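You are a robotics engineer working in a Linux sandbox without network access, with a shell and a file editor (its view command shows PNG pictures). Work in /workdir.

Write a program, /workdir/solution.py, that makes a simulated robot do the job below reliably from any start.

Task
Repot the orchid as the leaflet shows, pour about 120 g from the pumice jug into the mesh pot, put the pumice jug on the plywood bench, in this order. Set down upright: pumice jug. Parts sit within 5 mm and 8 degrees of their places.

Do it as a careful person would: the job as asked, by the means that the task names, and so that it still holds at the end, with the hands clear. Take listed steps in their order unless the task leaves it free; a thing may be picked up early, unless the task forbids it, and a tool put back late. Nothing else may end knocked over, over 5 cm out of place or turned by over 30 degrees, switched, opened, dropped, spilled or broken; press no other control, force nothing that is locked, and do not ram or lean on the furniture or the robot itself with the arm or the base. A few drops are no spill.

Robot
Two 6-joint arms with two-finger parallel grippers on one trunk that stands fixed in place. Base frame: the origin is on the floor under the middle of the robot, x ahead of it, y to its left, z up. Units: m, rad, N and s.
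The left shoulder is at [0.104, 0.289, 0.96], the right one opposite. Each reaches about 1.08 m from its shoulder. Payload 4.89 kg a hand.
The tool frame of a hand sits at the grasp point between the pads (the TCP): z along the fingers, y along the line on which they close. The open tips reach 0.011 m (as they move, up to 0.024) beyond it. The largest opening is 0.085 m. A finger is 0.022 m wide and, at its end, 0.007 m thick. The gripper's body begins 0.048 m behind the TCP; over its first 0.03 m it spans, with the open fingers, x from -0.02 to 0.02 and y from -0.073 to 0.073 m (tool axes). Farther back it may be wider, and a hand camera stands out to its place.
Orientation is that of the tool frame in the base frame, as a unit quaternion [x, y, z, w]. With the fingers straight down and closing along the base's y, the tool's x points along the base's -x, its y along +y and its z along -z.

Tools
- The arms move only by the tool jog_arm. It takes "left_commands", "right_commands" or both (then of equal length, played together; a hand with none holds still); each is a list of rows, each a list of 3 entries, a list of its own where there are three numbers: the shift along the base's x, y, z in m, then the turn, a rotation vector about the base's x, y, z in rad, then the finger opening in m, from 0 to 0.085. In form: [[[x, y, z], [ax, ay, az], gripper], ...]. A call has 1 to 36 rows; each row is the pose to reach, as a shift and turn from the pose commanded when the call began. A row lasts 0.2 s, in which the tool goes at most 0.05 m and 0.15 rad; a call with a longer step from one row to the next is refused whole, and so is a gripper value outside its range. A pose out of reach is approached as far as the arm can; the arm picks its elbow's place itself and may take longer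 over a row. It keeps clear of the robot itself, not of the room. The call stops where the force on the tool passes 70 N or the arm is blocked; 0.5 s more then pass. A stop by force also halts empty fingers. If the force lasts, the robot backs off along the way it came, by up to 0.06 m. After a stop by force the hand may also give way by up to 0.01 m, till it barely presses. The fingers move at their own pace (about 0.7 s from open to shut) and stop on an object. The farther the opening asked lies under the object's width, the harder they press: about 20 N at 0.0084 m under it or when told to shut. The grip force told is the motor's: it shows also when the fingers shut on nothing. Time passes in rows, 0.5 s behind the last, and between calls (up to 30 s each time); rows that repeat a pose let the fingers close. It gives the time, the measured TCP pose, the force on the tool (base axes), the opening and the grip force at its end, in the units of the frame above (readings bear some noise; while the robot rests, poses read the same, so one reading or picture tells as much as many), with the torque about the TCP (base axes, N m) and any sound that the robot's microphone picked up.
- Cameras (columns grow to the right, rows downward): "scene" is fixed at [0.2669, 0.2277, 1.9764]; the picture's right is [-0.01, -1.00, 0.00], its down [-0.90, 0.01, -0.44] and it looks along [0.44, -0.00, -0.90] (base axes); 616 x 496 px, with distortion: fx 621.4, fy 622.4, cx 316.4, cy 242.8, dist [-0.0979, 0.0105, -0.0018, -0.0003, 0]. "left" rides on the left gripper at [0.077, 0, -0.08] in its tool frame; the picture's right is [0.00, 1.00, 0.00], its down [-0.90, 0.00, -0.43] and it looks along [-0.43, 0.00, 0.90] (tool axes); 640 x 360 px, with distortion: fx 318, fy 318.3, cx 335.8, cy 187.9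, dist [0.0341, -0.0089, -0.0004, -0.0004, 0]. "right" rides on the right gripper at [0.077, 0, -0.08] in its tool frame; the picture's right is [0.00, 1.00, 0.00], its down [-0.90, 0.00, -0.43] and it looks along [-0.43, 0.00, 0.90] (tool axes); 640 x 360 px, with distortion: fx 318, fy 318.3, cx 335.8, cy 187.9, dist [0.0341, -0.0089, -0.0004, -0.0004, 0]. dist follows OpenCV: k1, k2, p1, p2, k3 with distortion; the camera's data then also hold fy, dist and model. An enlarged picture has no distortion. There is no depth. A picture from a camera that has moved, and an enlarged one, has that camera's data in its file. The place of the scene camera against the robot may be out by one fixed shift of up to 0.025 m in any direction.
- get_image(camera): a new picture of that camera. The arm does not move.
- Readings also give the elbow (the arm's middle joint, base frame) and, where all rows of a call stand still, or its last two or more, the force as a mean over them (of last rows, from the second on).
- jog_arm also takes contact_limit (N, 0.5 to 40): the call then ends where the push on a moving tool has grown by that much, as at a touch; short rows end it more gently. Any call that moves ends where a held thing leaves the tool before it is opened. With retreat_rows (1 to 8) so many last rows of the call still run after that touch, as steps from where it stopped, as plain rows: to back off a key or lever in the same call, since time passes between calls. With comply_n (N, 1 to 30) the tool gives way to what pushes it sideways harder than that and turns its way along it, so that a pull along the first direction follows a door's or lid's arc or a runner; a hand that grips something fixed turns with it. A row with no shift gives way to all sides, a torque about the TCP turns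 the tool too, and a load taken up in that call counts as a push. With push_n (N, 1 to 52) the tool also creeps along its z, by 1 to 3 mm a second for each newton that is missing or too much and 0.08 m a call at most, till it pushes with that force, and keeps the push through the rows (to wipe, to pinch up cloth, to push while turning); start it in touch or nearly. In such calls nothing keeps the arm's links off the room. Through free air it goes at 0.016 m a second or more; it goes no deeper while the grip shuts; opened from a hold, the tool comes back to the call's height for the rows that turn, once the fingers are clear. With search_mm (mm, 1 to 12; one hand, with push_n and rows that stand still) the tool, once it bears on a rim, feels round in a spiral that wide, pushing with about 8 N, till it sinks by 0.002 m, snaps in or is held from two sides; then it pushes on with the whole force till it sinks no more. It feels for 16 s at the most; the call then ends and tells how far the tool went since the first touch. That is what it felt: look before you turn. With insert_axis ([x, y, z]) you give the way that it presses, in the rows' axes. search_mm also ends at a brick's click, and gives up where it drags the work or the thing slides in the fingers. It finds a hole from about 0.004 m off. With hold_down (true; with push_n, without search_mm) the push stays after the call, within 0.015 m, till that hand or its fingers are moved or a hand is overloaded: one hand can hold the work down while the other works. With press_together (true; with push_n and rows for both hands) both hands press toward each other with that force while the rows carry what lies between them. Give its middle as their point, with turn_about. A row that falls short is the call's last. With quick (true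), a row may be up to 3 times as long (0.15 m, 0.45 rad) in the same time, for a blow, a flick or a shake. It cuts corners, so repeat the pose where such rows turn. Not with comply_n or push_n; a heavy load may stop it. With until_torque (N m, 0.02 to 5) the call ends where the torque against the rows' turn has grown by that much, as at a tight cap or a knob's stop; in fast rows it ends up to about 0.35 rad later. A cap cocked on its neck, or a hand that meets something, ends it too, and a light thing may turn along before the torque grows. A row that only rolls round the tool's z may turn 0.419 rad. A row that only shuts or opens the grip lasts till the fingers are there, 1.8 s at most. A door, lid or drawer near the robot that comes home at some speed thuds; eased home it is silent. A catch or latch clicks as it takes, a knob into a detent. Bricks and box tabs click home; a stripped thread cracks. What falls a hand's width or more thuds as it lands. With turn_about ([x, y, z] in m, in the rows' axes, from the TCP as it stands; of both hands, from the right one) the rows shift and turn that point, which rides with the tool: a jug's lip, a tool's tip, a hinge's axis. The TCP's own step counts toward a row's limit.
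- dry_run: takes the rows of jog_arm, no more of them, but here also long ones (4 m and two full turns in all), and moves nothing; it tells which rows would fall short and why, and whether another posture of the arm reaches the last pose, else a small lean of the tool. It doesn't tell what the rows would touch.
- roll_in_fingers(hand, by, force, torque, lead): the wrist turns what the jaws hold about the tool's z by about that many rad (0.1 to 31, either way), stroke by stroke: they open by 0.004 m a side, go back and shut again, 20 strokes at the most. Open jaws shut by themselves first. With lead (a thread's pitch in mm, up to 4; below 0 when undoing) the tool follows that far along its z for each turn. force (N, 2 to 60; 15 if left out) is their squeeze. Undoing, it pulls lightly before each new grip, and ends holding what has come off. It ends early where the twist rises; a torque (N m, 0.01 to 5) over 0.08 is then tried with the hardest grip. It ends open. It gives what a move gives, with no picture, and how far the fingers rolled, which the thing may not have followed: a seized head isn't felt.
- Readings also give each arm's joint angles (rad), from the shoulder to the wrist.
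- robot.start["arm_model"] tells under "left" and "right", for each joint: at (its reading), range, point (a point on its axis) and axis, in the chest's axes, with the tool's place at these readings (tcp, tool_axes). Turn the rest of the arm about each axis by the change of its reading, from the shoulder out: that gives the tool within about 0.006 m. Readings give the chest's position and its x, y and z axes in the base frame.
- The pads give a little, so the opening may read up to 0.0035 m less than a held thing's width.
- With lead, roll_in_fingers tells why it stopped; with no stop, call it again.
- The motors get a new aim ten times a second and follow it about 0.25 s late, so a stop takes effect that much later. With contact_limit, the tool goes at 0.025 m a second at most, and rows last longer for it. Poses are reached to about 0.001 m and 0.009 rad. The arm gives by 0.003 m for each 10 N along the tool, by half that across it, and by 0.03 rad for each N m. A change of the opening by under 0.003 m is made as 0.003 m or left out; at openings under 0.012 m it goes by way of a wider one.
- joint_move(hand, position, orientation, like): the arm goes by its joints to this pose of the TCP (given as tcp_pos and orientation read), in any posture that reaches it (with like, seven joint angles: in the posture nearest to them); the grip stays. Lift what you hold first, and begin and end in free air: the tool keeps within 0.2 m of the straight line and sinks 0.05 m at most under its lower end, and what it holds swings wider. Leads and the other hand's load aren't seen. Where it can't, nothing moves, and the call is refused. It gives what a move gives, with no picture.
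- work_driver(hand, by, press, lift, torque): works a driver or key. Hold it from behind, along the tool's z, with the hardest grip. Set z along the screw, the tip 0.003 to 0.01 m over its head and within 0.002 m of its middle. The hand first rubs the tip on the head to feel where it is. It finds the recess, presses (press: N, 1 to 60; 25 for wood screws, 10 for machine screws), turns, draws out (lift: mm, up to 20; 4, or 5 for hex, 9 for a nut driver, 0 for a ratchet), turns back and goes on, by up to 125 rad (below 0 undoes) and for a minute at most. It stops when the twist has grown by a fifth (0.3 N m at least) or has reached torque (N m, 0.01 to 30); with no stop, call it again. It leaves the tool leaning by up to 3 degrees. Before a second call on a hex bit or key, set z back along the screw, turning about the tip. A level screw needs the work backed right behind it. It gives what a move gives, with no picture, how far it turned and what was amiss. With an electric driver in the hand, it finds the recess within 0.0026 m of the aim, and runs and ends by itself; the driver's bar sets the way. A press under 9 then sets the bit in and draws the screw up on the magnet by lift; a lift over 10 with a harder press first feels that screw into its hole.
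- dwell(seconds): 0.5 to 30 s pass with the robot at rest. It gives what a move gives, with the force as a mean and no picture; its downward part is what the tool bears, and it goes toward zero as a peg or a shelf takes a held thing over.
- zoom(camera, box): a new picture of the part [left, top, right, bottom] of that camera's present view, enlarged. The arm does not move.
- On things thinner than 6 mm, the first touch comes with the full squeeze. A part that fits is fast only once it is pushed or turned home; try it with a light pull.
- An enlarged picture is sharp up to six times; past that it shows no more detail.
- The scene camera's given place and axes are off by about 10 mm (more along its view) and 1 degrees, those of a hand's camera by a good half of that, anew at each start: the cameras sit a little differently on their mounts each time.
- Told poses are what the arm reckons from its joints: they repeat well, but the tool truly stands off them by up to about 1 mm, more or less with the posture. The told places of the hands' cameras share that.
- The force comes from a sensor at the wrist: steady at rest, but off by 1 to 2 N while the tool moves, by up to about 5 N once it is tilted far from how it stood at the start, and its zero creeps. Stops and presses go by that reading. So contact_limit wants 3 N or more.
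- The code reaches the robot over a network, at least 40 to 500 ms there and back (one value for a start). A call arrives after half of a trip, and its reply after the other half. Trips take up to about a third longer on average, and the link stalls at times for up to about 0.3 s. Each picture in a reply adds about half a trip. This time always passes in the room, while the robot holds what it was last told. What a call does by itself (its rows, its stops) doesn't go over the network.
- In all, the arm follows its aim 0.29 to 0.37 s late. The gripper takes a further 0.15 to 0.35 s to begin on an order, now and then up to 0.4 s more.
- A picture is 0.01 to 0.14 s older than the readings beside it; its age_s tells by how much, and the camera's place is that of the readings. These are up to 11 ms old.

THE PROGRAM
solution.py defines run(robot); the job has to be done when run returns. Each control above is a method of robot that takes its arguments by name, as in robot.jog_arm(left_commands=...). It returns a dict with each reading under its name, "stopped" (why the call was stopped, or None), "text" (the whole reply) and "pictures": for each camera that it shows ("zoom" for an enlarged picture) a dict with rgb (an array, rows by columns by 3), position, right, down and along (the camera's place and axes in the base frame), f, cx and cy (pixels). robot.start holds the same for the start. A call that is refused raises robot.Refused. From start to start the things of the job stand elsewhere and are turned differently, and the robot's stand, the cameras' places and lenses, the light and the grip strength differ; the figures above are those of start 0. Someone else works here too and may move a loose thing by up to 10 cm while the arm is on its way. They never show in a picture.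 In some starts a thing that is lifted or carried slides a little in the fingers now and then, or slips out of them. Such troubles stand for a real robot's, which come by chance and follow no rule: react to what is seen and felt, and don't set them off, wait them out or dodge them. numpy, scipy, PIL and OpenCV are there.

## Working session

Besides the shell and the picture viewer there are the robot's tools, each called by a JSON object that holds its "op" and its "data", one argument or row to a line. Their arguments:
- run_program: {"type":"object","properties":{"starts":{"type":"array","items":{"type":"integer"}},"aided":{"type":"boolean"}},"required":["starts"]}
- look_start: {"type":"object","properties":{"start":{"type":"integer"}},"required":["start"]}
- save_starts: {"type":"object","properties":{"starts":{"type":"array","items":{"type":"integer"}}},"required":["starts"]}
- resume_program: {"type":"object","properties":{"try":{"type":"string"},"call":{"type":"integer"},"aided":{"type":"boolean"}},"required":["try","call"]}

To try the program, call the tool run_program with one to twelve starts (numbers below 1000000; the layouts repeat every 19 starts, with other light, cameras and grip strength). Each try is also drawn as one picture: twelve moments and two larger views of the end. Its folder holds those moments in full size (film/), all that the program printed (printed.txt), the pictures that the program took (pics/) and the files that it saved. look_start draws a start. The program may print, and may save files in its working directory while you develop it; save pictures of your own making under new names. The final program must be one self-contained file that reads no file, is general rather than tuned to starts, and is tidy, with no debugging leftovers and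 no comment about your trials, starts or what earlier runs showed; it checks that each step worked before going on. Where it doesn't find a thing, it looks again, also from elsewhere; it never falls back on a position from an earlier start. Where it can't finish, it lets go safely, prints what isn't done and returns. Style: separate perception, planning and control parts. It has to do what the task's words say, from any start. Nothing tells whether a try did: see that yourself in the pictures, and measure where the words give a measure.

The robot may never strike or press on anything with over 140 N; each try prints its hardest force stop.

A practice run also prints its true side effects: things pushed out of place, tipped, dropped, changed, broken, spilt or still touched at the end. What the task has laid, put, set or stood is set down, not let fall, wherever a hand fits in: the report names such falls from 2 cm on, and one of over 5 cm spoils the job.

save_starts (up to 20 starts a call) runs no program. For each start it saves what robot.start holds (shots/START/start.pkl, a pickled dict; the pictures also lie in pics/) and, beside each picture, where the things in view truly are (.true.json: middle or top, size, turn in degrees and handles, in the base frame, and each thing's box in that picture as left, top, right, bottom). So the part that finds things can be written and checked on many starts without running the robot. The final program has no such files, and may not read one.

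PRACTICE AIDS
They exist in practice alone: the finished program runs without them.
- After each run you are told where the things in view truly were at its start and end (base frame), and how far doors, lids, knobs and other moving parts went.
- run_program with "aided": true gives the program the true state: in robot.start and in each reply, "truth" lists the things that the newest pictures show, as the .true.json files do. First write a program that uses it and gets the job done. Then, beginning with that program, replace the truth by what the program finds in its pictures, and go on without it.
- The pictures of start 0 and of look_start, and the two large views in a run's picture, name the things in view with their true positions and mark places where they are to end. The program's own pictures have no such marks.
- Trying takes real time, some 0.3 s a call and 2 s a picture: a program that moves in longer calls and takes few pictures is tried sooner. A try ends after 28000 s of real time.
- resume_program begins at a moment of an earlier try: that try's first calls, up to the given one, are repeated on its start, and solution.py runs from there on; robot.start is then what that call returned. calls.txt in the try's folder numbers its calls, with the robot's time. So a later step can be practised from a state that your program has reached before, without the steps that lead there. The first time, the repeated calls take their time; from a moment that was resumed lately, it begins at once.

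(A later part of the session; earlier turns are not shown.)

```bash
cd /workdir; cat src/a_geometry.py src/b_kit.py src/c_perception.py
```

```text
"""Repot an orchid and top it up with pumice.

The left arm does the work; the right one lends its camera. Poses are 4x4 matrices in the base
frame, lengths are metres and angles degrees. A thing's frame lies in the middle of its foot.
The file has five parts: geometry and the kit, perception, planning, control, and the job.
"""
from collections import Counter
from contextlib import suppress
from dataclasses import dataclass, replace
from functools import cached_property, lru_cache, partial
from itertools import islice, product

import cv2
import numpy as np
from scipy.ndimage import map_coordinates
from scipy.optimize import least_squares
from scipy.spatial import cKDTree
from scipy.spatial.transform import Rotation

# ======================================================================================
# Geometry
# ======================================================================================

X, Y, Z = np.eye(3)
DOWN = np.diag([-1.0, 1.0, -1.0, 1.0])
norm = np.linalg.norm
inv = np.linalg.inv


class Failed(Exception):
    """A step did not work out; the message says what was seen or felt."""


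def toward(yaw):
    return np.array([np.cos(np.radians(yaw)), np.sin(np.radians(yaw)), 0.0])


def bearing(vector):
    return np.degrees(np.arctan2(vector[1], vector[0]))


def wrap(angle, period=360):
    return (angle + period / 2) % period - period / 2


def rigid(position=(0, 0, 0), rotvec=(0, 0, 0)):
    pose = np.eye(4)
    pose[:3, :3] = cv2.Rodrigues(np.array(rotvec, float))[0]
    pose[:3, 3] = position
    return pose


def rigids(changes):
    """Poses from rows of a shift and a rotation vector."""
    poses = np.tile(np.eye(4), (len(changes), 1, 1))
    poses[:, :3, :3] = Rotation.from_rotvec(changes[:, 3:]).as_matrix()
    poses[:, :3, 3] = changes[:, :3]
    return poses


def turn(axis, angle):
    return rigid(rotvec=np.radians(angle) * np.asarray(axis))


def at(position, yaw=0.0):
    return rigid(position, np.radians(yaw) * Z)


def spot(pose):
    return pose[..., :3, 3]


def yaw_of(pose):
    return bearing(pose[:3, 0])


def tilt_of(pose):
    return np.degrees(np.arccos(np.clip(pose[2, 2], -1, 1)))


def rotvec(start, end):
    return Rotation.from_matrix(end[:3, :3] @ start[:3, :3].T).as_rotvec()


def apply(pose, points):
    return points @ np.swapaxes(pose[..., :3, :3], -1, -2) + (
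        pose[..., None, :3, 3] if pose.ndim > 2 else pose[:3, 3])


def resample(poses, step, angle):
    """The path through the poses, without its first one, in pieces of at most step and angle."""
    out = []
    for start, end in zip(poses, poses[1:]):
        move, swing = spot(end) - spot(start), rotvec(start, end)
        count = max(1, int(np.ceil(max(norm(move) / step, np.degrees(norm(swing)) / angle))))
        for part in np.arange(1, count + 1) / count:
            pose = rigid(rotvec=swing * part) @ start
            pose[:3, 3] = spot(start) + move * part
            out.append(pose)
    return out


def line(start, end, step):
    start, end = np.array(start, float), np.array(end, float)
    return np.linspace(start, end, int(np.ceil(norm(end - start) / step)) + 1)


def circle(radius, height, count, middle=(0, 0)):
    angle = np.linspace(0, 2 * np.pi, count, endpoint=False)
    return np.c_[middle[0] + radius * np.cos(angle), middle[1] + radius * np.sin(angle),
                 np.full(count, height)]


def dashes(points):
    """Short strokes, as pairs of points, along the line through the points."""
    middles = (points[1:] + points[:-1]) / 2
    return np.stack([middles, middles + np.diff(points, axis=0) / 100], 1)


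def ring(radius, height, count, middle=(0, 0)):
    points = circle(radius, height, count, middle)
    return np.stack([points, points + (np.roll(points, -1, 0) - np.roll(points, 1, 0)) / 100], 1)


def chain(*corners, step=0.005):
    return np.vstack([dashes(line(a, b, step)) for a, b in zip(corners, corners[1:])])


def lathe(*profile, middle=(0, 0), step=0.003):
    """Points on the surface swept by a profile of (radius, height) corners."""
    return np.vstack([circle(r, z, 1 + int(2 * np.pi * r / step), middle)
                      for a, b in zip(profile, profile[1:]) for r, z in line(a, b, step)])


def block(low, high, step=0.003):
    """Points on the faces of a box."""
    axes = [line([a], [b], step)[:, 0] for a, b in zip(low, high)]
    grid = np.stack(np.meshgrid(*axes), -1).reshape(-1, 3)
    return grid[(np.isclose(grid, low) | np.isclose(grid, high)).any(1)]


# ======================================================================================
# The kit: shapes of its parts, where they belong and how they can be held
# ======================================================================================

COVER_RIM, COVER_HEIGHT = 0.0745, 0.115
MESH_RIM, MESH_HEIGHT = 0.0662, 0.105
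JUG_RIM, JUG_HEIGHT = 0.043, 0.125
HANDLE_CORNER, HANDLE_DEPTH = np.array([0.061, 0, 0.096]), 0.011
GRAMS_TO_POUR, GRAMS_A_METRE = 120, 2520       # the latter: pumice in the jug, by its level
CANE_TUBE = at(0.047 * X)
GAUGE_TUBE = at(0.045 * toward(-118))
TAG_SLOT = at(0.048 * toward(118), 118)
LEAF_FAN = ((0.075, -0.029, 0.029), (0.125, -0.030, 0.030), (0.160, -0.045, 0.042),
            (0.185, -0.074, 0.073), (0.235, -0.082, 0.078), (0.252, -0.086, -0.020))


@dataclass(frozen=True)
class Grasp:
    tool: np.ndarray      # the tool in the thing's frame
    back: np.ndarray      # from there to where the open hand is clear of the thing
    cost: float = 0.0


@dataclass(frozen=True, eq=False)
class Part:
    """A thing and one way to handle it; parts of the same name stand for the same thing."""
    name: str
    surface: np.ndarray
    grasps: tuple = ()
    period: int = 360           # it is the same after a turn by this much
    opening: float = 0.0        # fingers on the way in
    squeeze: float = 0.0        # opening asked for when gripping
    release: float = 0.0        # fingers on the way out
    held: tuple = (0.0, 0.0)    # range of the opening read with the thing in the hand
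    lift: float = 0.03          # way up that frees it where it first stands
    entry: float = 0.03         # way down into its place
    leans: tuple = ((0, 0),)    # how far it may lean at the foot and the top of those ways
    foot: float = 0.0           # height of its foot over the bench where it first stands
    slack: float = np.inf       # least slide in the fingers that the hand's camera can tell

    def __eq__(self, other):
        return self.name == other.name

    def __hash__(self):
        return hash(self.name)


def finger_tip(opening):
    """How far the finger tips reach beyond the TCP."""
    return np.sqrt(0.057 ** 2 - (opening / 2 - 0.005) ** 2) - 0.0328


def pinch(tips, yaw, lean, reach=0.024):
    """Tool with its finger tips at a point, closing across yaw and leaning toward it."""
    return at(tips, yaw) @ turn(Y, lean) @ DOWN @ at(-reach * Z)


def corner_pinch(corner, yaw, lean):
    """As pinch, placed by the pads' leading corner, which is the higher one."""
    return pinch(corner, yaw, lean) @ at(-np.sign(lean) * 0.011 * X)


def rim_pinches(radius, height, slope, depth, azimuths):
    grasps = []
    for azimuth, side, lean in product(azimuths, (90, -90), (0, 15, -15, 30, -30, 45, -45, 55, -55)):
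        wall = turn(Z, azimuth) @ at([radius, 0, height]) @ turn(Y, slope)
        tips = (0.008 * abs(np.sin(np.radians(lean))) - depth) * Z
        grasps.append(Grasp(wall @ pinch(tips, side, lean), wall[:3, 2] * 0.045, abs(lean) / 45))
    return tuple(grasps)


def orchid_surface():
    height, left, right = np.array(LEAF_FAN).T
    rows = [block((np.interp(z, height, left), -0.014, z), (np.interp(z, height, right), 0.02, z),
                  0.004) for z in np.arange(0.075, 0.253, 0.004)]
    return np.vstack(rows + [lathe((0.024, 0.006), (0.024, 0.075))])


def handle_surface():
    bends = ((0.042, 0, 0.103), (0.066, 0, 0.102), (0.0745, 0, 0.093), (0.0745, 0, 0.04),
             (0.04, 0, 0.025))
    core = np.vstack([line(a, b, 0.003) for a, b in zip(bends, bends[1:])])
    return np.vstack([core + 0.0055 * side for side in (X, -X, Y, -Y, Z, -Z)])


def along_tool(tool, way, cost=0.0):
    return Grasp(tool, -way * tool[:3, 2], cost)


COVER = Part("cover pot", np.vstack([lathe((0.05, 0.008), (0.07, 0.115), (COVER_RIM, 0.115)),
                                     lathe((COVER_RIM, 0.115), (0.055, 0), step=0.005)]), period=15)
OLD_POT = Part("old pot", lathe((0.03, 0), (0.038, 0.07), (0.044, 0.072)))
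HOLDER = Part("holder", block((-0.02, -0.075, 0), (0.02, 0.075, 0.035)))
RISER = Part(
    "riser", lathe((0.043, 0), (0.043, 0.02), (0.047, 0.02), (0.047, 0)),
    tuple(Grasp(pinch([0.025, 0, 0.01], 180, lean), 0.05 * Z, abs(lean - 15) / 20)
          for lean in (15, 10, 20)),
    period=60, opening=0.016, release=0.013, held=(0.0015, 0.0045), entry=0.12, slack=0.002)
MESH = Part(
    "mesh pot",
    np.vstack([lathe((0.045, 0), (0.06, 0.105), (MESH_RIM, 0.105), (0.063, 0.098), (0.047, 0))]
              + [lathe((r, 0.105), (r, 0.055), middle=spot(tube))
                 for tube, r in ((CANE_TUBE, 0.0073), (GAUGE_TUBE, 0.01), (TAG_SLOT, 0.01))]),
    rim_pinches(0.0597, MESH_HEIGHT, 9, 0.013, (45, 60, 75, 160, 180, 200, 285, 300, 315)),
    opening=0.024, release=0.016, held=(0.002, 0.007), entry=0.105, slack=0.001)
CONE = Part(
    "air cone", lathe((0.024, 0), (0.024, 0.004), (0.0115, 0.004), (0.0115, 0.035), (0.004, 0.048)),
    tuple(along_tool(pinch(0.027 * Z, 0, lean, 0.023), 0.06, abs(lean) / 30)
          for lean in (0, 20, -20, 40, -40)),
    period=15, opening=0.04, squeeze=0.012, release=0.027, held=(0.018, 0.026), entry=0.115, slack=0.003)
ORCHID = Part(
    "orchid", orchid_surface(),
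    tuple(Grasp(at([0.015, 0, 0.2], yaw) @ DOWN, 0.08 * Z) for yaw in (0, 180)),
    opening=0.08, squeeze=0.016, release=0.045, held=(0.022, 0.032), lift=0.085, entry=0.11,
    leans=((0, 0), (0, 5), (0, 9), (2, 11), (4, 13), (6, 15)), foot=0.004, slack=0.009)
CANE = Part(
    "cane", lathe((0.0035, 0), (0.0035, 0.2), (0, 0.2)),
    tuple(Grasp(pinch([-0.006 * np.sin(np.radians(lean)), 0, 0.175], 0, lean), 0.045 * Z,
                abs(lean) / 30) for lean in (0, 10, 20, 30, -10, -20, -30)),
    period=15, opening=0.03, release=0.016, held=(0.004, 0.009), lift=0.045, entry=0.06, foot=0.006)
GAUGE = Part(
    "gauge", lathe((0.006, 0), (0.006, 0.091), (0, 0.091)),
    tuple(along_tool(corner_pinch([-0.006 * np.sign(lean), 0, 0.076], 0, lean), 0.045,
                     abs(abs(lean) - 25) / 30) for lean in (25, 35, -25, -35)),
    period=15, opening=0.03, squeeze=0.004, release=0.02, held=(0.009, 0.014), lift=0.045, entry=0.06,
    foot=0.006)
TAG = Part(
    "name tag", block((-0.001, -0.009, 0), (0.001, 0.009, 0.09), 0.002),
    tuple(along_tool(corner_pinch(0.077 * Z - 0.002 * Y, side * 90, side * lean), 0.04,
                     abs(lean - 35) / 30) for side in (1, -1) for lean in (25, 35, 45, 55)),
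    opening=0.018, release=0.01, held=(0.0008, 0.0035), lift=0.045, entry=0.05, foot=0.006)
JUG = Part(
    "pumice jug",
    np.vstack([lathe((0.039, 0), (JUG_RIM, 0.125), (0.039, 0.125), (0.037, 0.09), (0, 0.09)),
               handle_surface()]),
    rim_pinches(0.0405, JUG_HEIGHT, 1, 0.021, range(45, 316, 45)),
    opening=0.025, release=0.02, held=(0.002, 0.009), lift=0.02, entry=0.02)
JUG_BY_HANDLE = Part(
    "pumice jug", JUG.surface,
    tuple(along_tool(at(HANDLE_CORNER, 180) @ turn(Y, dip - 90) @ DOWN @ at(-HANDLE_DEPTH * Z), 0.045)
          for dip in (20, 15, 10, 5, 0, -5, -10, -15)),
    opening=0.04, release=0.04, held=(0.008, 0.013))

# The leaflet's steps: each part, what it goes into, and its place in the frame of that.
SEATS = {RISER: (COVER, at(0.008 * Z, 90)),
         MESH: (COVER, at(0.028 * Z)),
         CONE: (MESH, at(0.004 * Z, -62)),
         ORCHID: (MESH, at(0.004 * Z, -90)),
         CANE: (MESH, CANE_TUBE @ at(0.064 * Z)),
         GAUGE: (MESH, GAUGE_TUBE @ at(0.064 * Z)),
         TAG: (MESH, TAG_SLOT @ at(0.074 * Z))}


# ======================================================================================
# Perception
# ======================================================================================

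@dataclass(frozen=True)
class Looks:
    marks: tuple                  # rows of a colour, whether it shows there (1 or -1), and points
    sides: tuple = ()             # further marks, which move when the thing is turned
    edges: np.ndarray = None      # sharp edges, as dashes
    shaft: tuple = ()             # a round body: radius and height at its lower and upper end
    wobble: float = 0.0           # how far it may lean where it stands
    hidden: float = -1.0          # height up to which it stands in a hole
    enough: float = 0.55          # support with which it counts as seen


def slot_edges(across, along):
    corners = np.array([(across, along, 0), (-across, along, 0), (-across, -along, 0), (across, -along, 0)])
    return chain(*apply(TAG_SLOT @ at(MESH_HEIGHT * Z), corners[[0, 1, 2, 3, 0]]))


def disc(radius, height):
    return np.vstack([circle(radius, height, 10), circle(radius / 2, height, 5)])


def leaf_margins():
    """Both margins of the orchid's outer leaves, each given by its tip and three bends a side in mm."""
    leaves = np.array([
        ((-94, 23, 254), (-56, 23, 228), (-36, 19, 194), (-24, 11, 147), (-69, 7, 241), (-45, 0, 206), (-22, 0, 135)),
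        ((-73, -5, 187), (-50, 5, 174), (-38, 5, 160), (-32, 5, 140), (-59, -10, 179), (-44, -11, 163), (-29, -10, 129)),
        ((81, 7, 235), (59, 12, 209), (45, 14, 188), (29, 11, 146), (53, 3, 226), (33, -1, 197), (21, 0, 147)),
        ((73, -6, 186), (58, 2, 177), (44, 6, 162), (32, 7, 133), (51, -10, 177), (43, -7, 163), (34, -4, 134))])
    curve = np.vander(np.linspace(0.1, 3, 14), 4) @ inv(np.vander(range(4)))
    return curve @ leaves[:, [[0, 1, 2, 3], [0, 4, 5, 6]]] / 1000


LOOKS = {
    COVER: Looks((("blue", 1, disc(0.064, 0.115)), ("blue", -1, circle(0.086, 0.115, 12))),
                 edges=ring(COVER_RIM, COVER_HEIGHT, 80)),
    RISER: Looks(
        (("grey", 1, np.vstack([circle(0.045, 0.02, 18), circle(0.003, 0.02, 6)])),
         ("wood", 1, np.vstack([circle(0.06, 0.02, 12), circle(0.03, 0.02, 13)]))),
        edges=np.vstack([ring(0.047, 0.02, 36), ring(0.043, 0.02, 36), ring(0.047, 0, 24)] + [
            apply(turn(Z, spoke), chain((0.012, y, 0.02), (0.04, y, 0.02), step=0.007))
            for spoke in range(0, 360, 60) for y in (0.0015, -0.0015)])),
    MESH: Looks(
        (("dark", 1, disc(0.052, 0.105)), ("dark", -1, circle(0.078, 0.105, 14)),
         ("blue", -1, disc(0.05, 0.105))),
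        edges=np.vstack([ring(MESH_RIM, 0.105, 44), ring(0.0604, 0.105, 28),
                         slot_edges(0.0045, 0.0135), slot_edges(0.0025, 0.011)]
                        + [ring(radius, 0.105, 12, spot(CANE_TUBE)) for radius in (0.0073, 0.0048)]
                        + [ring(radius, 0.105, 12, spot(GAUGE_TUBE)) for radius in (0.0098, 0.0075)])),
< truncated lines 346-425 >
... + y * y
        gain = 1 + r2 * (k1 + r2 * k2) + 2 * (p1 * y + p2 * x)
        return np.stack([x * gain + p2 * r2, y * gain + p1 * r2], -1) * self.focal + self.centre

    def scale(self, points):
        """Pixels to the metre at the points."""
        return self.focal[0] / np.maximum(apply(inv(self.pose), points)[..., 2], 0.02)

    @cached_property
    def clear(self):
        """One where the picture shows something other than the fingers."""
        mask = np.pad(np.ones(self.size[::-1] - 6, np.float32), 3)
        for corners in self.fingers:
            cv2.fillConvexPoly(mask, cv2.convexHull(np.int32(self.project(corners))), 0)
        return mask

    def colour(self, name, blur):
        """From 1 where the picture has that colour to -1 where it has not."""
        if (name, blur) not in self.maps:
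            red, green, blue = cv2.split(cv2.GaussianBlur(self.light, (0, 0), 0.7) - np.float32(self.camera.wood))
            warm, verdant, bright = red - blue, green - red, (red + green + blue) / 3
            margins = {"wood": (warm + 0.11, 0.4 - warm, 0.08 - verdant, verdant + 0.15, bright + 1.2),
                       "grey": (-0.15 - warm, warm + 0.45, 0.2 - verdant, (bright + 0.9) / 4),
                       "dark": ((-0.5 - bright) / 4,),
                       "blue": (-0.6 - warm, blue - green - 0.3),
                       "green": (verdant - 0.19, green - blue + 0.08),
                       "yellow": (green - blue - 0.45, 0.12 - verdant, verdant + 0.2)}[name]
            shown = np.clip(np.min(margins, 0) / 0.04, -1, 1) * self.clear
            self.maps[name, blur] = cv2.GaussianBlur(shown, (0, 0), blur)
        return self.maps[name, blur]

    def grain(self, blur):
        """The direction across edges as a complex number of twice its angle, near 1 for clear ones."""
        if blur not in self.maps:
            smooth = cv2.GaussianBlur(self.light, (0, 0), max(0.7, blur / 2))
            slope = cv2.Sobel(smooth, cv2.CV_32F, 1, 0) + 1j * cv2.Sobel(smooth, cv2.CV_32F, 0, 1)
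            grain = (slope ** 2).sum(-1)
            grain *= self.clear / (np.sqrt(abs(grain)) + 1e-6) / (np.sqrt(abs(grain)) + 0.4 / blur ** 0.5)
            self.maps[blur] = cv2.GaussianBlur(grain.real, (0, 0), blur) + 1j * cv2.GaussianBlur(grain.imag, (0, 0), blur)
        return self.maps[blur]

    def trace(self, strokes, reach):
        """Where the picture's edges pass the strokes: pixels, their normals, and which were found."""
        start, end = np.moveaxis(self.project(strokes), 1, 0)
        along = (end - start) / np.maximum(norm(end - start, axis=1, keepdims=True), 1e-9)
        across = along[:, ::-1] * [1, -1]
        reach = max(1.5, reach * np.median(self.scale(strokes[:, 0])))
        ways = np.arange(-reach - 1, reach + 1.1, 0.5)
        pixels = (start + ways[:, None, None] * across) + np.arange(-2, 3)[:, None, None, None] * along
        smooth = cv2.GaussianBlur(self.light, (0, 0), 0.7)
        profile = np.mean([cv2.remap(smooth, np.float32(band), None, cv2.INTER_CUBIC) for band in pixels], 0)
        step = norm(profile[2:] - profile[:-2], axis=-1)
        peak, each = step[1:-1].argmax(0) + 1, np.arange(len(strokes))
        before, top, after = step[peak - 1, each], step[peak, each], step[peak + 1, each]
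        way = ways[peak + 1] + 0.25 * (before - after) / np.minimum(before - 2 * top + after, -1e-6)
        found = (top > np.maximum(np.maximum(before, after), 0.03)) & (pick(self.clear, start) > 0.5)
        return start + way[:, None] * across, across, found


def pick(image, pixels):
    """The image's values at the pixels, and zero outside it."""
    return map_coordinates(image, [pixels[..., 1], pixels[..., 0]], order=1)


def outline(looks, poses, view):
    """The edges that a thing at each of the poses shows to a view, as strokes in the base frame."""
    shapes = [(poses, looks.edges)]
    if looks.shaft:
        low, high = (radius * X + height * Z for radius, height in looks.shaft)
        x, y, _ = apply(inv(poses), spot(view.pose))[:, 0].T
        for side in (1, -1):
            flank = np.arctan2(y, x) + side * np.arccos(np.minimum(1, low[0] / np.hypot(x, y)))
            shapes.append((poses @ rigids(np.outer(flank, np.r_[0, 0, 0, Z])), chain(low, high, step=norm(high - low) / 20)))
    return np.hstack([apply(frames[:, None], strokes[strokes[:, 0, 2] > looks.hidden]) for frames, strokes in shapes])


def blur_for(view, pose, width):
    """A width at the thing in pixels, in steps of half an octave so that the maps can be kept."""
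    return float(2 ** (np.round(2 * np.log2(max(0.7, width * view.scale(spot(pose))))) / 2))


def colour_score(looks, views, poses, width):
    """How well the colours agree with a thing at each pose, from -1 to 1; the worst mark counts most."""
    scores = []
    for name, sign, points in looks.marks + looks.sides:
        agreed, shown = 0, 0.5
        for view in views:
            pixels = view.project(apply(poses, points))
            agreed += sign * pick(view.colour(name, blur_for(view, poses[len(poses) // 2], width)), pixels).mean(-1)
            shown += pick(view.clear, pixels).mean(-1)
        scores.append(agreed / shown)
    return (np.min(scores, 0) + np.mean(scores, 0)) / 2 if scores else np.zeros(len(poses))


def edge_score(looks, views, poses, width):
    """How well the pictures' edges agree with a thing at each pose, from -1 to 1."""
    scores = []
    for view in views:
        start, end = np.moveaxis(view.project(outline(looks, poses, view)), 2, 0)
        along = (end - start) @ [1, 1j] + 1e-9
        grain = pick(view.grain(blur_for(view, poses[0], width)), start)
        scores.append(-(grain * (along.conj() / abs(along)) ** 2).real.mean(-1))
    return np.mean(scores, 0)


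def match(looks, views, poses, width):
    return colour_score(looks, views, poses, width) / 4 + edge_score(looks, views, poses, width)


def misses(view, strokes, traced):
    """How far the strokes lie from the edges that were traced for them, in units of the noise."""
    pixels, across, found = traced
    noise = np.maximum(0.4, 0.0004 * view.scale(strokes[:, 0]))
    return (np.sum((view.project(strokes[:, 0]) - pixels) * across, 1) / noise)[found]


def fit(looks, views, guess, play, pivot=np.eye(4)):
    """A thing's pose near the guess, and the share of its features that the views bear out.

    The play counts in the frame of the pivot, which is given in the frame of the thing."""
    random = np.random.default_rng(0)
    posed = lambda changes: guess @ pivot @ rigids(changes * play) @ inv(pivot)
    best = np.zeros((1, 6))
    for shrink, width in ((1, 0.002), (0.5, 0.002), (0.3, 0.0014), (0.15, 0.001), (0.08, 0.0007), (0.04, 0.0007)):
        tries = np.vstack([best, random.choice(best, 500) + shrink * random.normal(size=(500, 6))])
        scores = match(looks, views, posed(tries), width) - 0.002 * np.sum(tries ** 2, 1)
        best = tries[np.argsort(-scores)[:20]]
    change = best[0]
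    strokes = lambda change: [outline(looks, posed(change[None]), view)[0] for view in views]
    errors = lambda change: np.concatenate(list(map(misses, views, strokes(change), traces)))

    def costs(change):
        error = errors(change)
        return np.r_[np.sign(error) * np.sqrt(np.log1p(error ** 2) * 30 / max(len(error), 1)), change]

    for reach in (0.0012, 0.0008):
        traces = [view.trace(shape, reach) for view, shape in zip(views, strokes(change))]
        change = least_squares(costs, change, xtol=1e-3, ftol=1e-3).x
    shown = sum(pick(view.clear, view.project(shape[:, 0])).sum() for view, shape in zip(views, strokes(change)))
    return posed(change[None])[0], np.sum(abs(errors(change)) < 1.5) / max(shown, 20)


def turned(poses, angles):
    return (poses[..., None, :, :] @ np.array([turn(Z, angle) for angle in angles])).reshape(-1, 4, 4)


def around(middle, radius, step=0.006):
    """A level grid of places to search."""
    ways = np.arange(-radius, radius + 0.001, min(step, radius / 4))
    return np.array([middle + (x, y, 0) for x in ways for y in ways])


def find(looks, period, views, places):
    """The likeliest pose of a thing that stands upright near one of the places, and its support."""
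    poses = rigids(np.c_[places, 0 * places])
    for score, count in ((colour_score, 1200), (match, 120)):
        if len(poses) > count:
            poses = poses[np.argsort(-score(replace(looks, sides=()), views, poses, 0.003))[:count]]
    poses = turned(poses, range(0, period, 15))
    scores, found = match(looks, views, poses, 0.003), []
    for _ in range(4 if len(places) > 1000 else 2):
        pose = poses[scores.argmax()]
        scores[(norm(spot(poses) - spot(pose), axis=1) < 0.02) & (poses[:, :3, 0] @ pose[:3, 0] > 0)] = -1
        for spread in (0.005, 0.003):
            turns = turned(at([*spot(pose)[:2], places[0, 2]]), range(0, period, 2))
            pose, support = fit(looks, views, turns[match(looks, views, turns, 0.0014).argmax()],
                                plays(spread, 0.001, looks.wobble, 3))
        found.append((match(looks, views, pose[None], 0.001)[0], pose, support))
    return max(found, key=lambda row: row[0])[1:]


def bare(part, **changes):
    """The looks of a thing away from the bench, where only its edges can be relied on."""
    return replace(LOOKS[part], marks=(), sides=(), **changes)


def held_pose(part, view, tool, held):
    """Where a thing sits in the tool frame: the pads let it slide and swing, but only along them."""
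    up = held[:3, 2] * [1, 0, 1]
    pads = rigid(0.015 * Z, np.arctan2(up[0], up[2]) * Y)
    play = np.r_[0.0015, 0.0007, 0.004, np.radians([1, 2.5, 1])]
    pose, support = fit(bare(part, hidden=-1), [view], tool @ held, play, inv(held) @ pads)
    return inv(tool) @ pose, support


def hanging_pose(view, tool, held):
    """Where the jug hangs in the tool frame, from a view of its side; its handle lies between the pads."""
    pose, support = fit(JUG_SIDE, [view], tool @ held, np.r_[0.006, 0.006, 0.007, np.radians([0, 5, 0])],
                        at(HANDLE_CORNER))
    seen, eye = inv(tool) @ pose, apply(inv(tool), spot(view.pose))
    sight = eye - apply(seen, JUG_HEIGHT / 2 * Z)
    return at(-sight * seen[1, 3] / sight[1]) @ seen, support


def align(view, cover):
    """Corrects the place of a camera that stays where it is, by the cover pot; False if that is not seen."""
    for spread in (0.012, 0.006):
        pose, support = fit(COVER_TOP, [view], cover, plays(spread, spread))
        if support < 0.25:
            return False
        view.camera.mount = inv(view.told) @ at(spot(cover) - spot(pose)) @ view.pose
    return True


def calibrate(camera, sightings, places):
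    """Corrects the camera's mount from views of things with a rim, and gives their better places."""
    parts = list(dict.fromkeys(part for part, _ in sightings))
    tops = {part: part.surface[:, 2].max() * Z for part in parts}
    for play in (plays(0.008, 0.009, yaw=3), plays(0.002, 0.002, yaw=2)):
        seen = []
        for part, view in sightings:
            pose, support = fit(LOOKS[part], [view], places[part], play)
            if support > 0.45:
                seen.append((parts.index(part), view.told, apply(inv(view.pose) @ pose, tops[part])))

        def errors(values):
            mount, middles = rigid(values[:3], values[3:6]), values[6:].reshape(-1, 3)
            pairs = [(apply(inv(told @ mount), middles[k]), local) for k, told, local in seen]
            return np.r_[np.ravel([(*(a[:2] / a[2] - b[:2] / b[2]) / 0.001, (a[2] / b[2] - 1) / 0.01)
                                   for a, b in pairs]), (values - start) / 0.02]

        start = np.r_[np.zeros(6), np.ravel([apply(places[part], tops[part]) for part in parts])]
        values = least_squares(errors, start, loss="soft_l1", x_scale=0.001).x
        camera.mount = rigid(values[:3], values[3:6])
        places = {part: at(middle - tops[part], yaw_of(places[part]))
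                  for part, middle in zip(parts, values[6:].reshape(-1, 3))}
    return places


def survey_bench(views, height, places):
    """The bench's front edge, left edge and top, and points on whatever else may stand on it."""
    xs, ys, zs = np.arange(0.3, 1.3, 0.012), np.arange(-0.5, 0.8, 0.012), height + np.arange(0, 0.26, 0.012)
    cells = np.stack(np.meshgrid(xs, ys, zs, indexing="ij"), -1)
    wood, explained = np.zeros((2, *cells.shape[:3]), bool)
    for view in views:
        pixels, eye = view.project(cells), spot(view.pose)
        depth = np.zeros(view.size[::-1], np.float32)
        for part, pose in places.items():
            points = apply(pose, part.surface)
            shape = cv2.fillConvexPoly(0 * depth, cv2.convexHull(np.int32(view.project(points))),
                                       norm(points - eye, axis=1).max() + 0.01)
            depth = np.maximum(depth, cv2.dilate(shape, np.ones((9, 9))))
        wood |= pick(view.colour("wood", 1.0), pixels) > 0.3
        explained |= pick(depth, pixels) > norm(cells - eye, axis=-1)
    top = cv2.morphologyEx(np.uint8(wood[..., 0]), cv2.MORPH_OPEN, np.ones((3, 3))) > 0
    front = np.percentile(xs[top.argmax(0)][top.any(0)], 30)
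    left = np.percentile(ys[::-1][top[:, ::-1].argmax(1)][top.any(1)], 70)
    solid = np.logical_and.accumulate(~wood & ~explained, axis=2)
    solid &= (cells[..., 0] > front + 0.02) & (cells[..., 1] < left - 0.02)
    return np.array([front, left, height]), cells[solid]


def wood_colour(views):
    return np.median(np.vstack([view.light[view.colour("wood", 1.0) > 0.5] for view in views]), 0)


def pumice_level(views, jugs):
    """The mean height of the pumice in the jug, from views into it while it leans different ways.

    The views may be out by some centimetres, so each is set right by the jug's rim."""
    shifts = np.array([at(place) for place in around(np.zeros(3), 0.045, 0.003)])
    shift = shifts[sum(edge_score(JUG_TOP, [view], shifts @ jug, 0.002) for view, jug in zip(views, jugs)).argmax()]
    across = np.arange(-0.033, 0.0331, 0.0006)
    heights = np.arange(0.005, JUG_HEIGHT, 0.001)
    cells = np.stack(np.meshgrid(across, across, heights), -1)
    layers = []
    for view, jug in zip(views, jugs):
        pose, support = fit(JUG_TOP, [view], shift @ jug, plays(0.002, 0.015))
        if support < 0.4:
            raise Failed("the jug's rim is not to be seen")
        light = view.light.mean(-1)
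        layers.append(pick(cv2.GaussianBlur(light, (0, 0), 0.8) - cv2.GaussianBlur(light, (0, 0), 6),
                           view.project(apply(pose, cells))))
    pooled = lambda values: cv2.GaussianBlur(values, (0, 0), 4)
    mismatch = pooled(np.var(layers, 0)) / (pooled(np.mean(np.square(layers), 0)) + 1e-4)
    inside = norm(cells[:, :, 0, :2], axis=-1) < 0.03
    found = np.sort(heights[mismatch.argmin(-1)][inside])
    return found[len(found) // 10:-len(found) // 10].mean()
```

```bash
cd /workdir; sed -n 48,140p src/c_perception.py
```

```text
        (("dark", 1, disc(0.052, 0.105)), ("dark", -1, circle(0.078, 0.105, 14)),
         ("blue", -1, disc(0.05, 0.105))),
        edges=np.vstack([ring(MESH_RIM, 0.105, 44), ring(0.0604, 0.105, 28),
                         slot_edges(0.0045, 0.0135), slot_edges(0.0025, 0.011)]
                        + [ring(radius, 0.105, 12, spot(CANE_TUBE)) for radius in (0.0073, 0.0048)]
                        + [ring(radius, 0.105, 12, spot(GAUGE_TUBE)) for radius in (0.0098, 0.0075)])),
    CONE: Looks((("green", 1, np.vstack([disc(0.02, 0.004), line(0.01 * Z, 0.046 * Z, 0.007)])),
                 ("green", -1, circle(0.031, 0, 14))),
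                edges=np.vstack([ring(0.024, 0.0035, 40), ring(0.005, 0.048, 16)])),
    ORCHID: Looks((("green", 1, line(0.085 * Z, 0.2 * Z, 0.01)),),
                  (("green", 1, leaf_margins().mean(1)[:, 2::2].reshape(-1, 3)),),
                  np.vstack([dashes(margin) for leaf in leaf_margins() for margin in leaf]), wobble=2),
    CANE: Looks((("green", 1, line(0.04 * Z, 0.197 * Z, 0.008)),
                 ("green", -1, np.vstack([circle(0.018, z, 6) for z in (0.06, 0.12, 0.18)]))),
                edges=np.vstack([ring(0.0035, z, 10) for z in (0, 0.2)]), shaft=((0.0035, 0), (0.0035, 0.2)),
                wobble=2, hidden=0.035, enough=0.72),
    GAUGE: Looks((("wood", -1, line(0.035 * Z, 0.075 * Z, 0.004)),),
                 edges=np.vstack([ring(0.006, z, 10) for z in (0, 0.066, 0.075, 0.084)]),
                 shaft=((0.006, 0), (0.006, 0.085)), wobble=1.5, hidden=0.03),
    TAG: Looks((("yellow", 1, line(0.04 * Z, 0.087 * Z, 0.004)),),
               (("yellow", 1, np.vstack([line((0, y, 0.04), (0, y, 0.087), 0.008) for y in (-0.007, 0.007)])),),
               chain((0, -0.009, 0), (0, -0.009, 0.09), (0, 0.009, 0.09), (0, 0.009, 0), (0, -0.009, 0),
                     step=0.003), wobble=1.5, hidden=0.032, enough=0.68),
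    JUG: Looks(
        (("grey", 1, np.vstack([disc(0.03, 0.03), disc(0.03, 0.06)])),
         ("grey", -1, np.vstack([circle(0.06, 0, 14), circle(0.055, 0.125, 14)]))),
        (("grey", 1, line((0.05, 0, 0.103), (0.072, 0, 0.098), 0.004)),
         ("grey", -1, np.array([(0.07, -0.02, 0.1), (0.07, 0.02, 0.1), (0.088, -0.012, 0.1), (0.088, 0.012, 0.1)]))),
        np.vstack([ring(JUG_RIM, JUG_HEIGHT, 40), ring(0.04, JUG_HEIGHT, 40), ring(0.039, 0, 24)] + [
            chain((0.047, y, 0.103), (0.066, y, 0.102), (0.073, y, 0.097), step=0.004)
            for y in (-0.0055, 0.0055)]), ((0.039, 0.002), (0.0425, 0.12))),
}


COVER_TOP = Looks((), edges=np.vstack([ring(radius, COVER_HEIGHT, 60) for radius in (COVER_RIM, 0.0705)]))
JUG_TOP = Looks((), edges=np.vstack([ring(radius, JUG_HEIGHT, 60) for radius in (JUG_RIM, 0.04)]))
JUG_SIDE = Looks((), shaft=LOOKS[JUG].shaft, edges=np.vstack([
    ring(JUG_RIM, JUG_HEIGHT, 30), ring(0.039, 0, 20),
    chain((0.045, 0, 0.032), (0.062, 0, 0.0385), (0.0675, 0, 0.045), (0.0685, 0, 0.075)),
    chain((0.045, 0, 0.02), (0.068, 0, 0.029), (0.0775, 0, 0.038), (0.0795, 0, 0.05), (0.0795, 0, 0.075))]))


def finger_corners(tool, opening):
    """The corners of four convex pieces that cover the fingers."""
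    pad = ((-0.001, 0.001), (0.008, 0.001), (0.015, -0.02), (0.015, -0.04), (-0.001, -0.04))
    link = ((-0.001, -0.036), (0.022, -0.034), (0.036, -0.05), (0.036, -0.06), (-0.01, -0.06))
    return [apply(tool, np.array([(x, side * (opening / 2 + y), finger_tip(opening) + z)
                                  for x in (-width, width) for y, z in piece]))
            for side in (1, -1) for piece, width in ((pad, 0.012), (link, 0.018))]


def plays(spread=0.0, rise=0.0, tilt=0.0, yaw=0.0):
    """How far a pose may be off: its shift and turn along and about the three axes."""
    return np.array([spread, spread, rise, *np.radians([tilt, tilt, yaw])])


class Camera:
    """What is learnt about a camera: the error of its mount, and the colour that wood has in it."""

    def __init__(self):
        self.mount, self.wood = np.eye(4), np.log([190.0, 162.0, 125.0])


class View:
    """A picture, with the corners of the fingers that may show in it."""

    def __init__(self, picture, camera, fingers=()):
        self.camera, self.fingers, self.maps = camera, fingers, {}
        self.light = np.log(np.float32(picture["rgb"]) + 8)
        self.size = np.array(self.light.shape[1::-1])
        self.told = rigid(picture["position"], Rotation.from_matrix(
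            np.column_stack([picture[axis] for axis in ("right", "down", "along")])).as_rotvec())
        self.focal = np.array([picture["f"], picture.get("fy", picture["f"])])
        self.centre = np.array([picture["cx"], picture["cy"]])
        self.lens = picture.get("dist", np.zeros(5))

    @property
    def pose(self):
        return self.told @ self.camera.mount

    def project(self, points):
        pose = self.pose
        local = (points - spot(pose)) @ pose[:3, :3]
        x, y = np.moveaxis(np.clip(local[..., :2] / np.maximum(local[..., 2:], 1e-3), -1.5, 1.5), -1, 0)
        k1, k2, p1, p2, _ = self.lens
        r2 = x * x + y * y
        gain = 1 + r2 * (k1 + r2 * k2) + 2 * (p1 * y + p2 * x)
        return np.stack([x * gain + p2 * r2, y * gain + p1 * r2], -1) * self.focal + self.centre

    def scale(self, points):
        """Pixels to the metre at the points."""
        return self.focal[0] / np.maximum(apply(inv(self.pose), points)[..., 2], 0.02)
```

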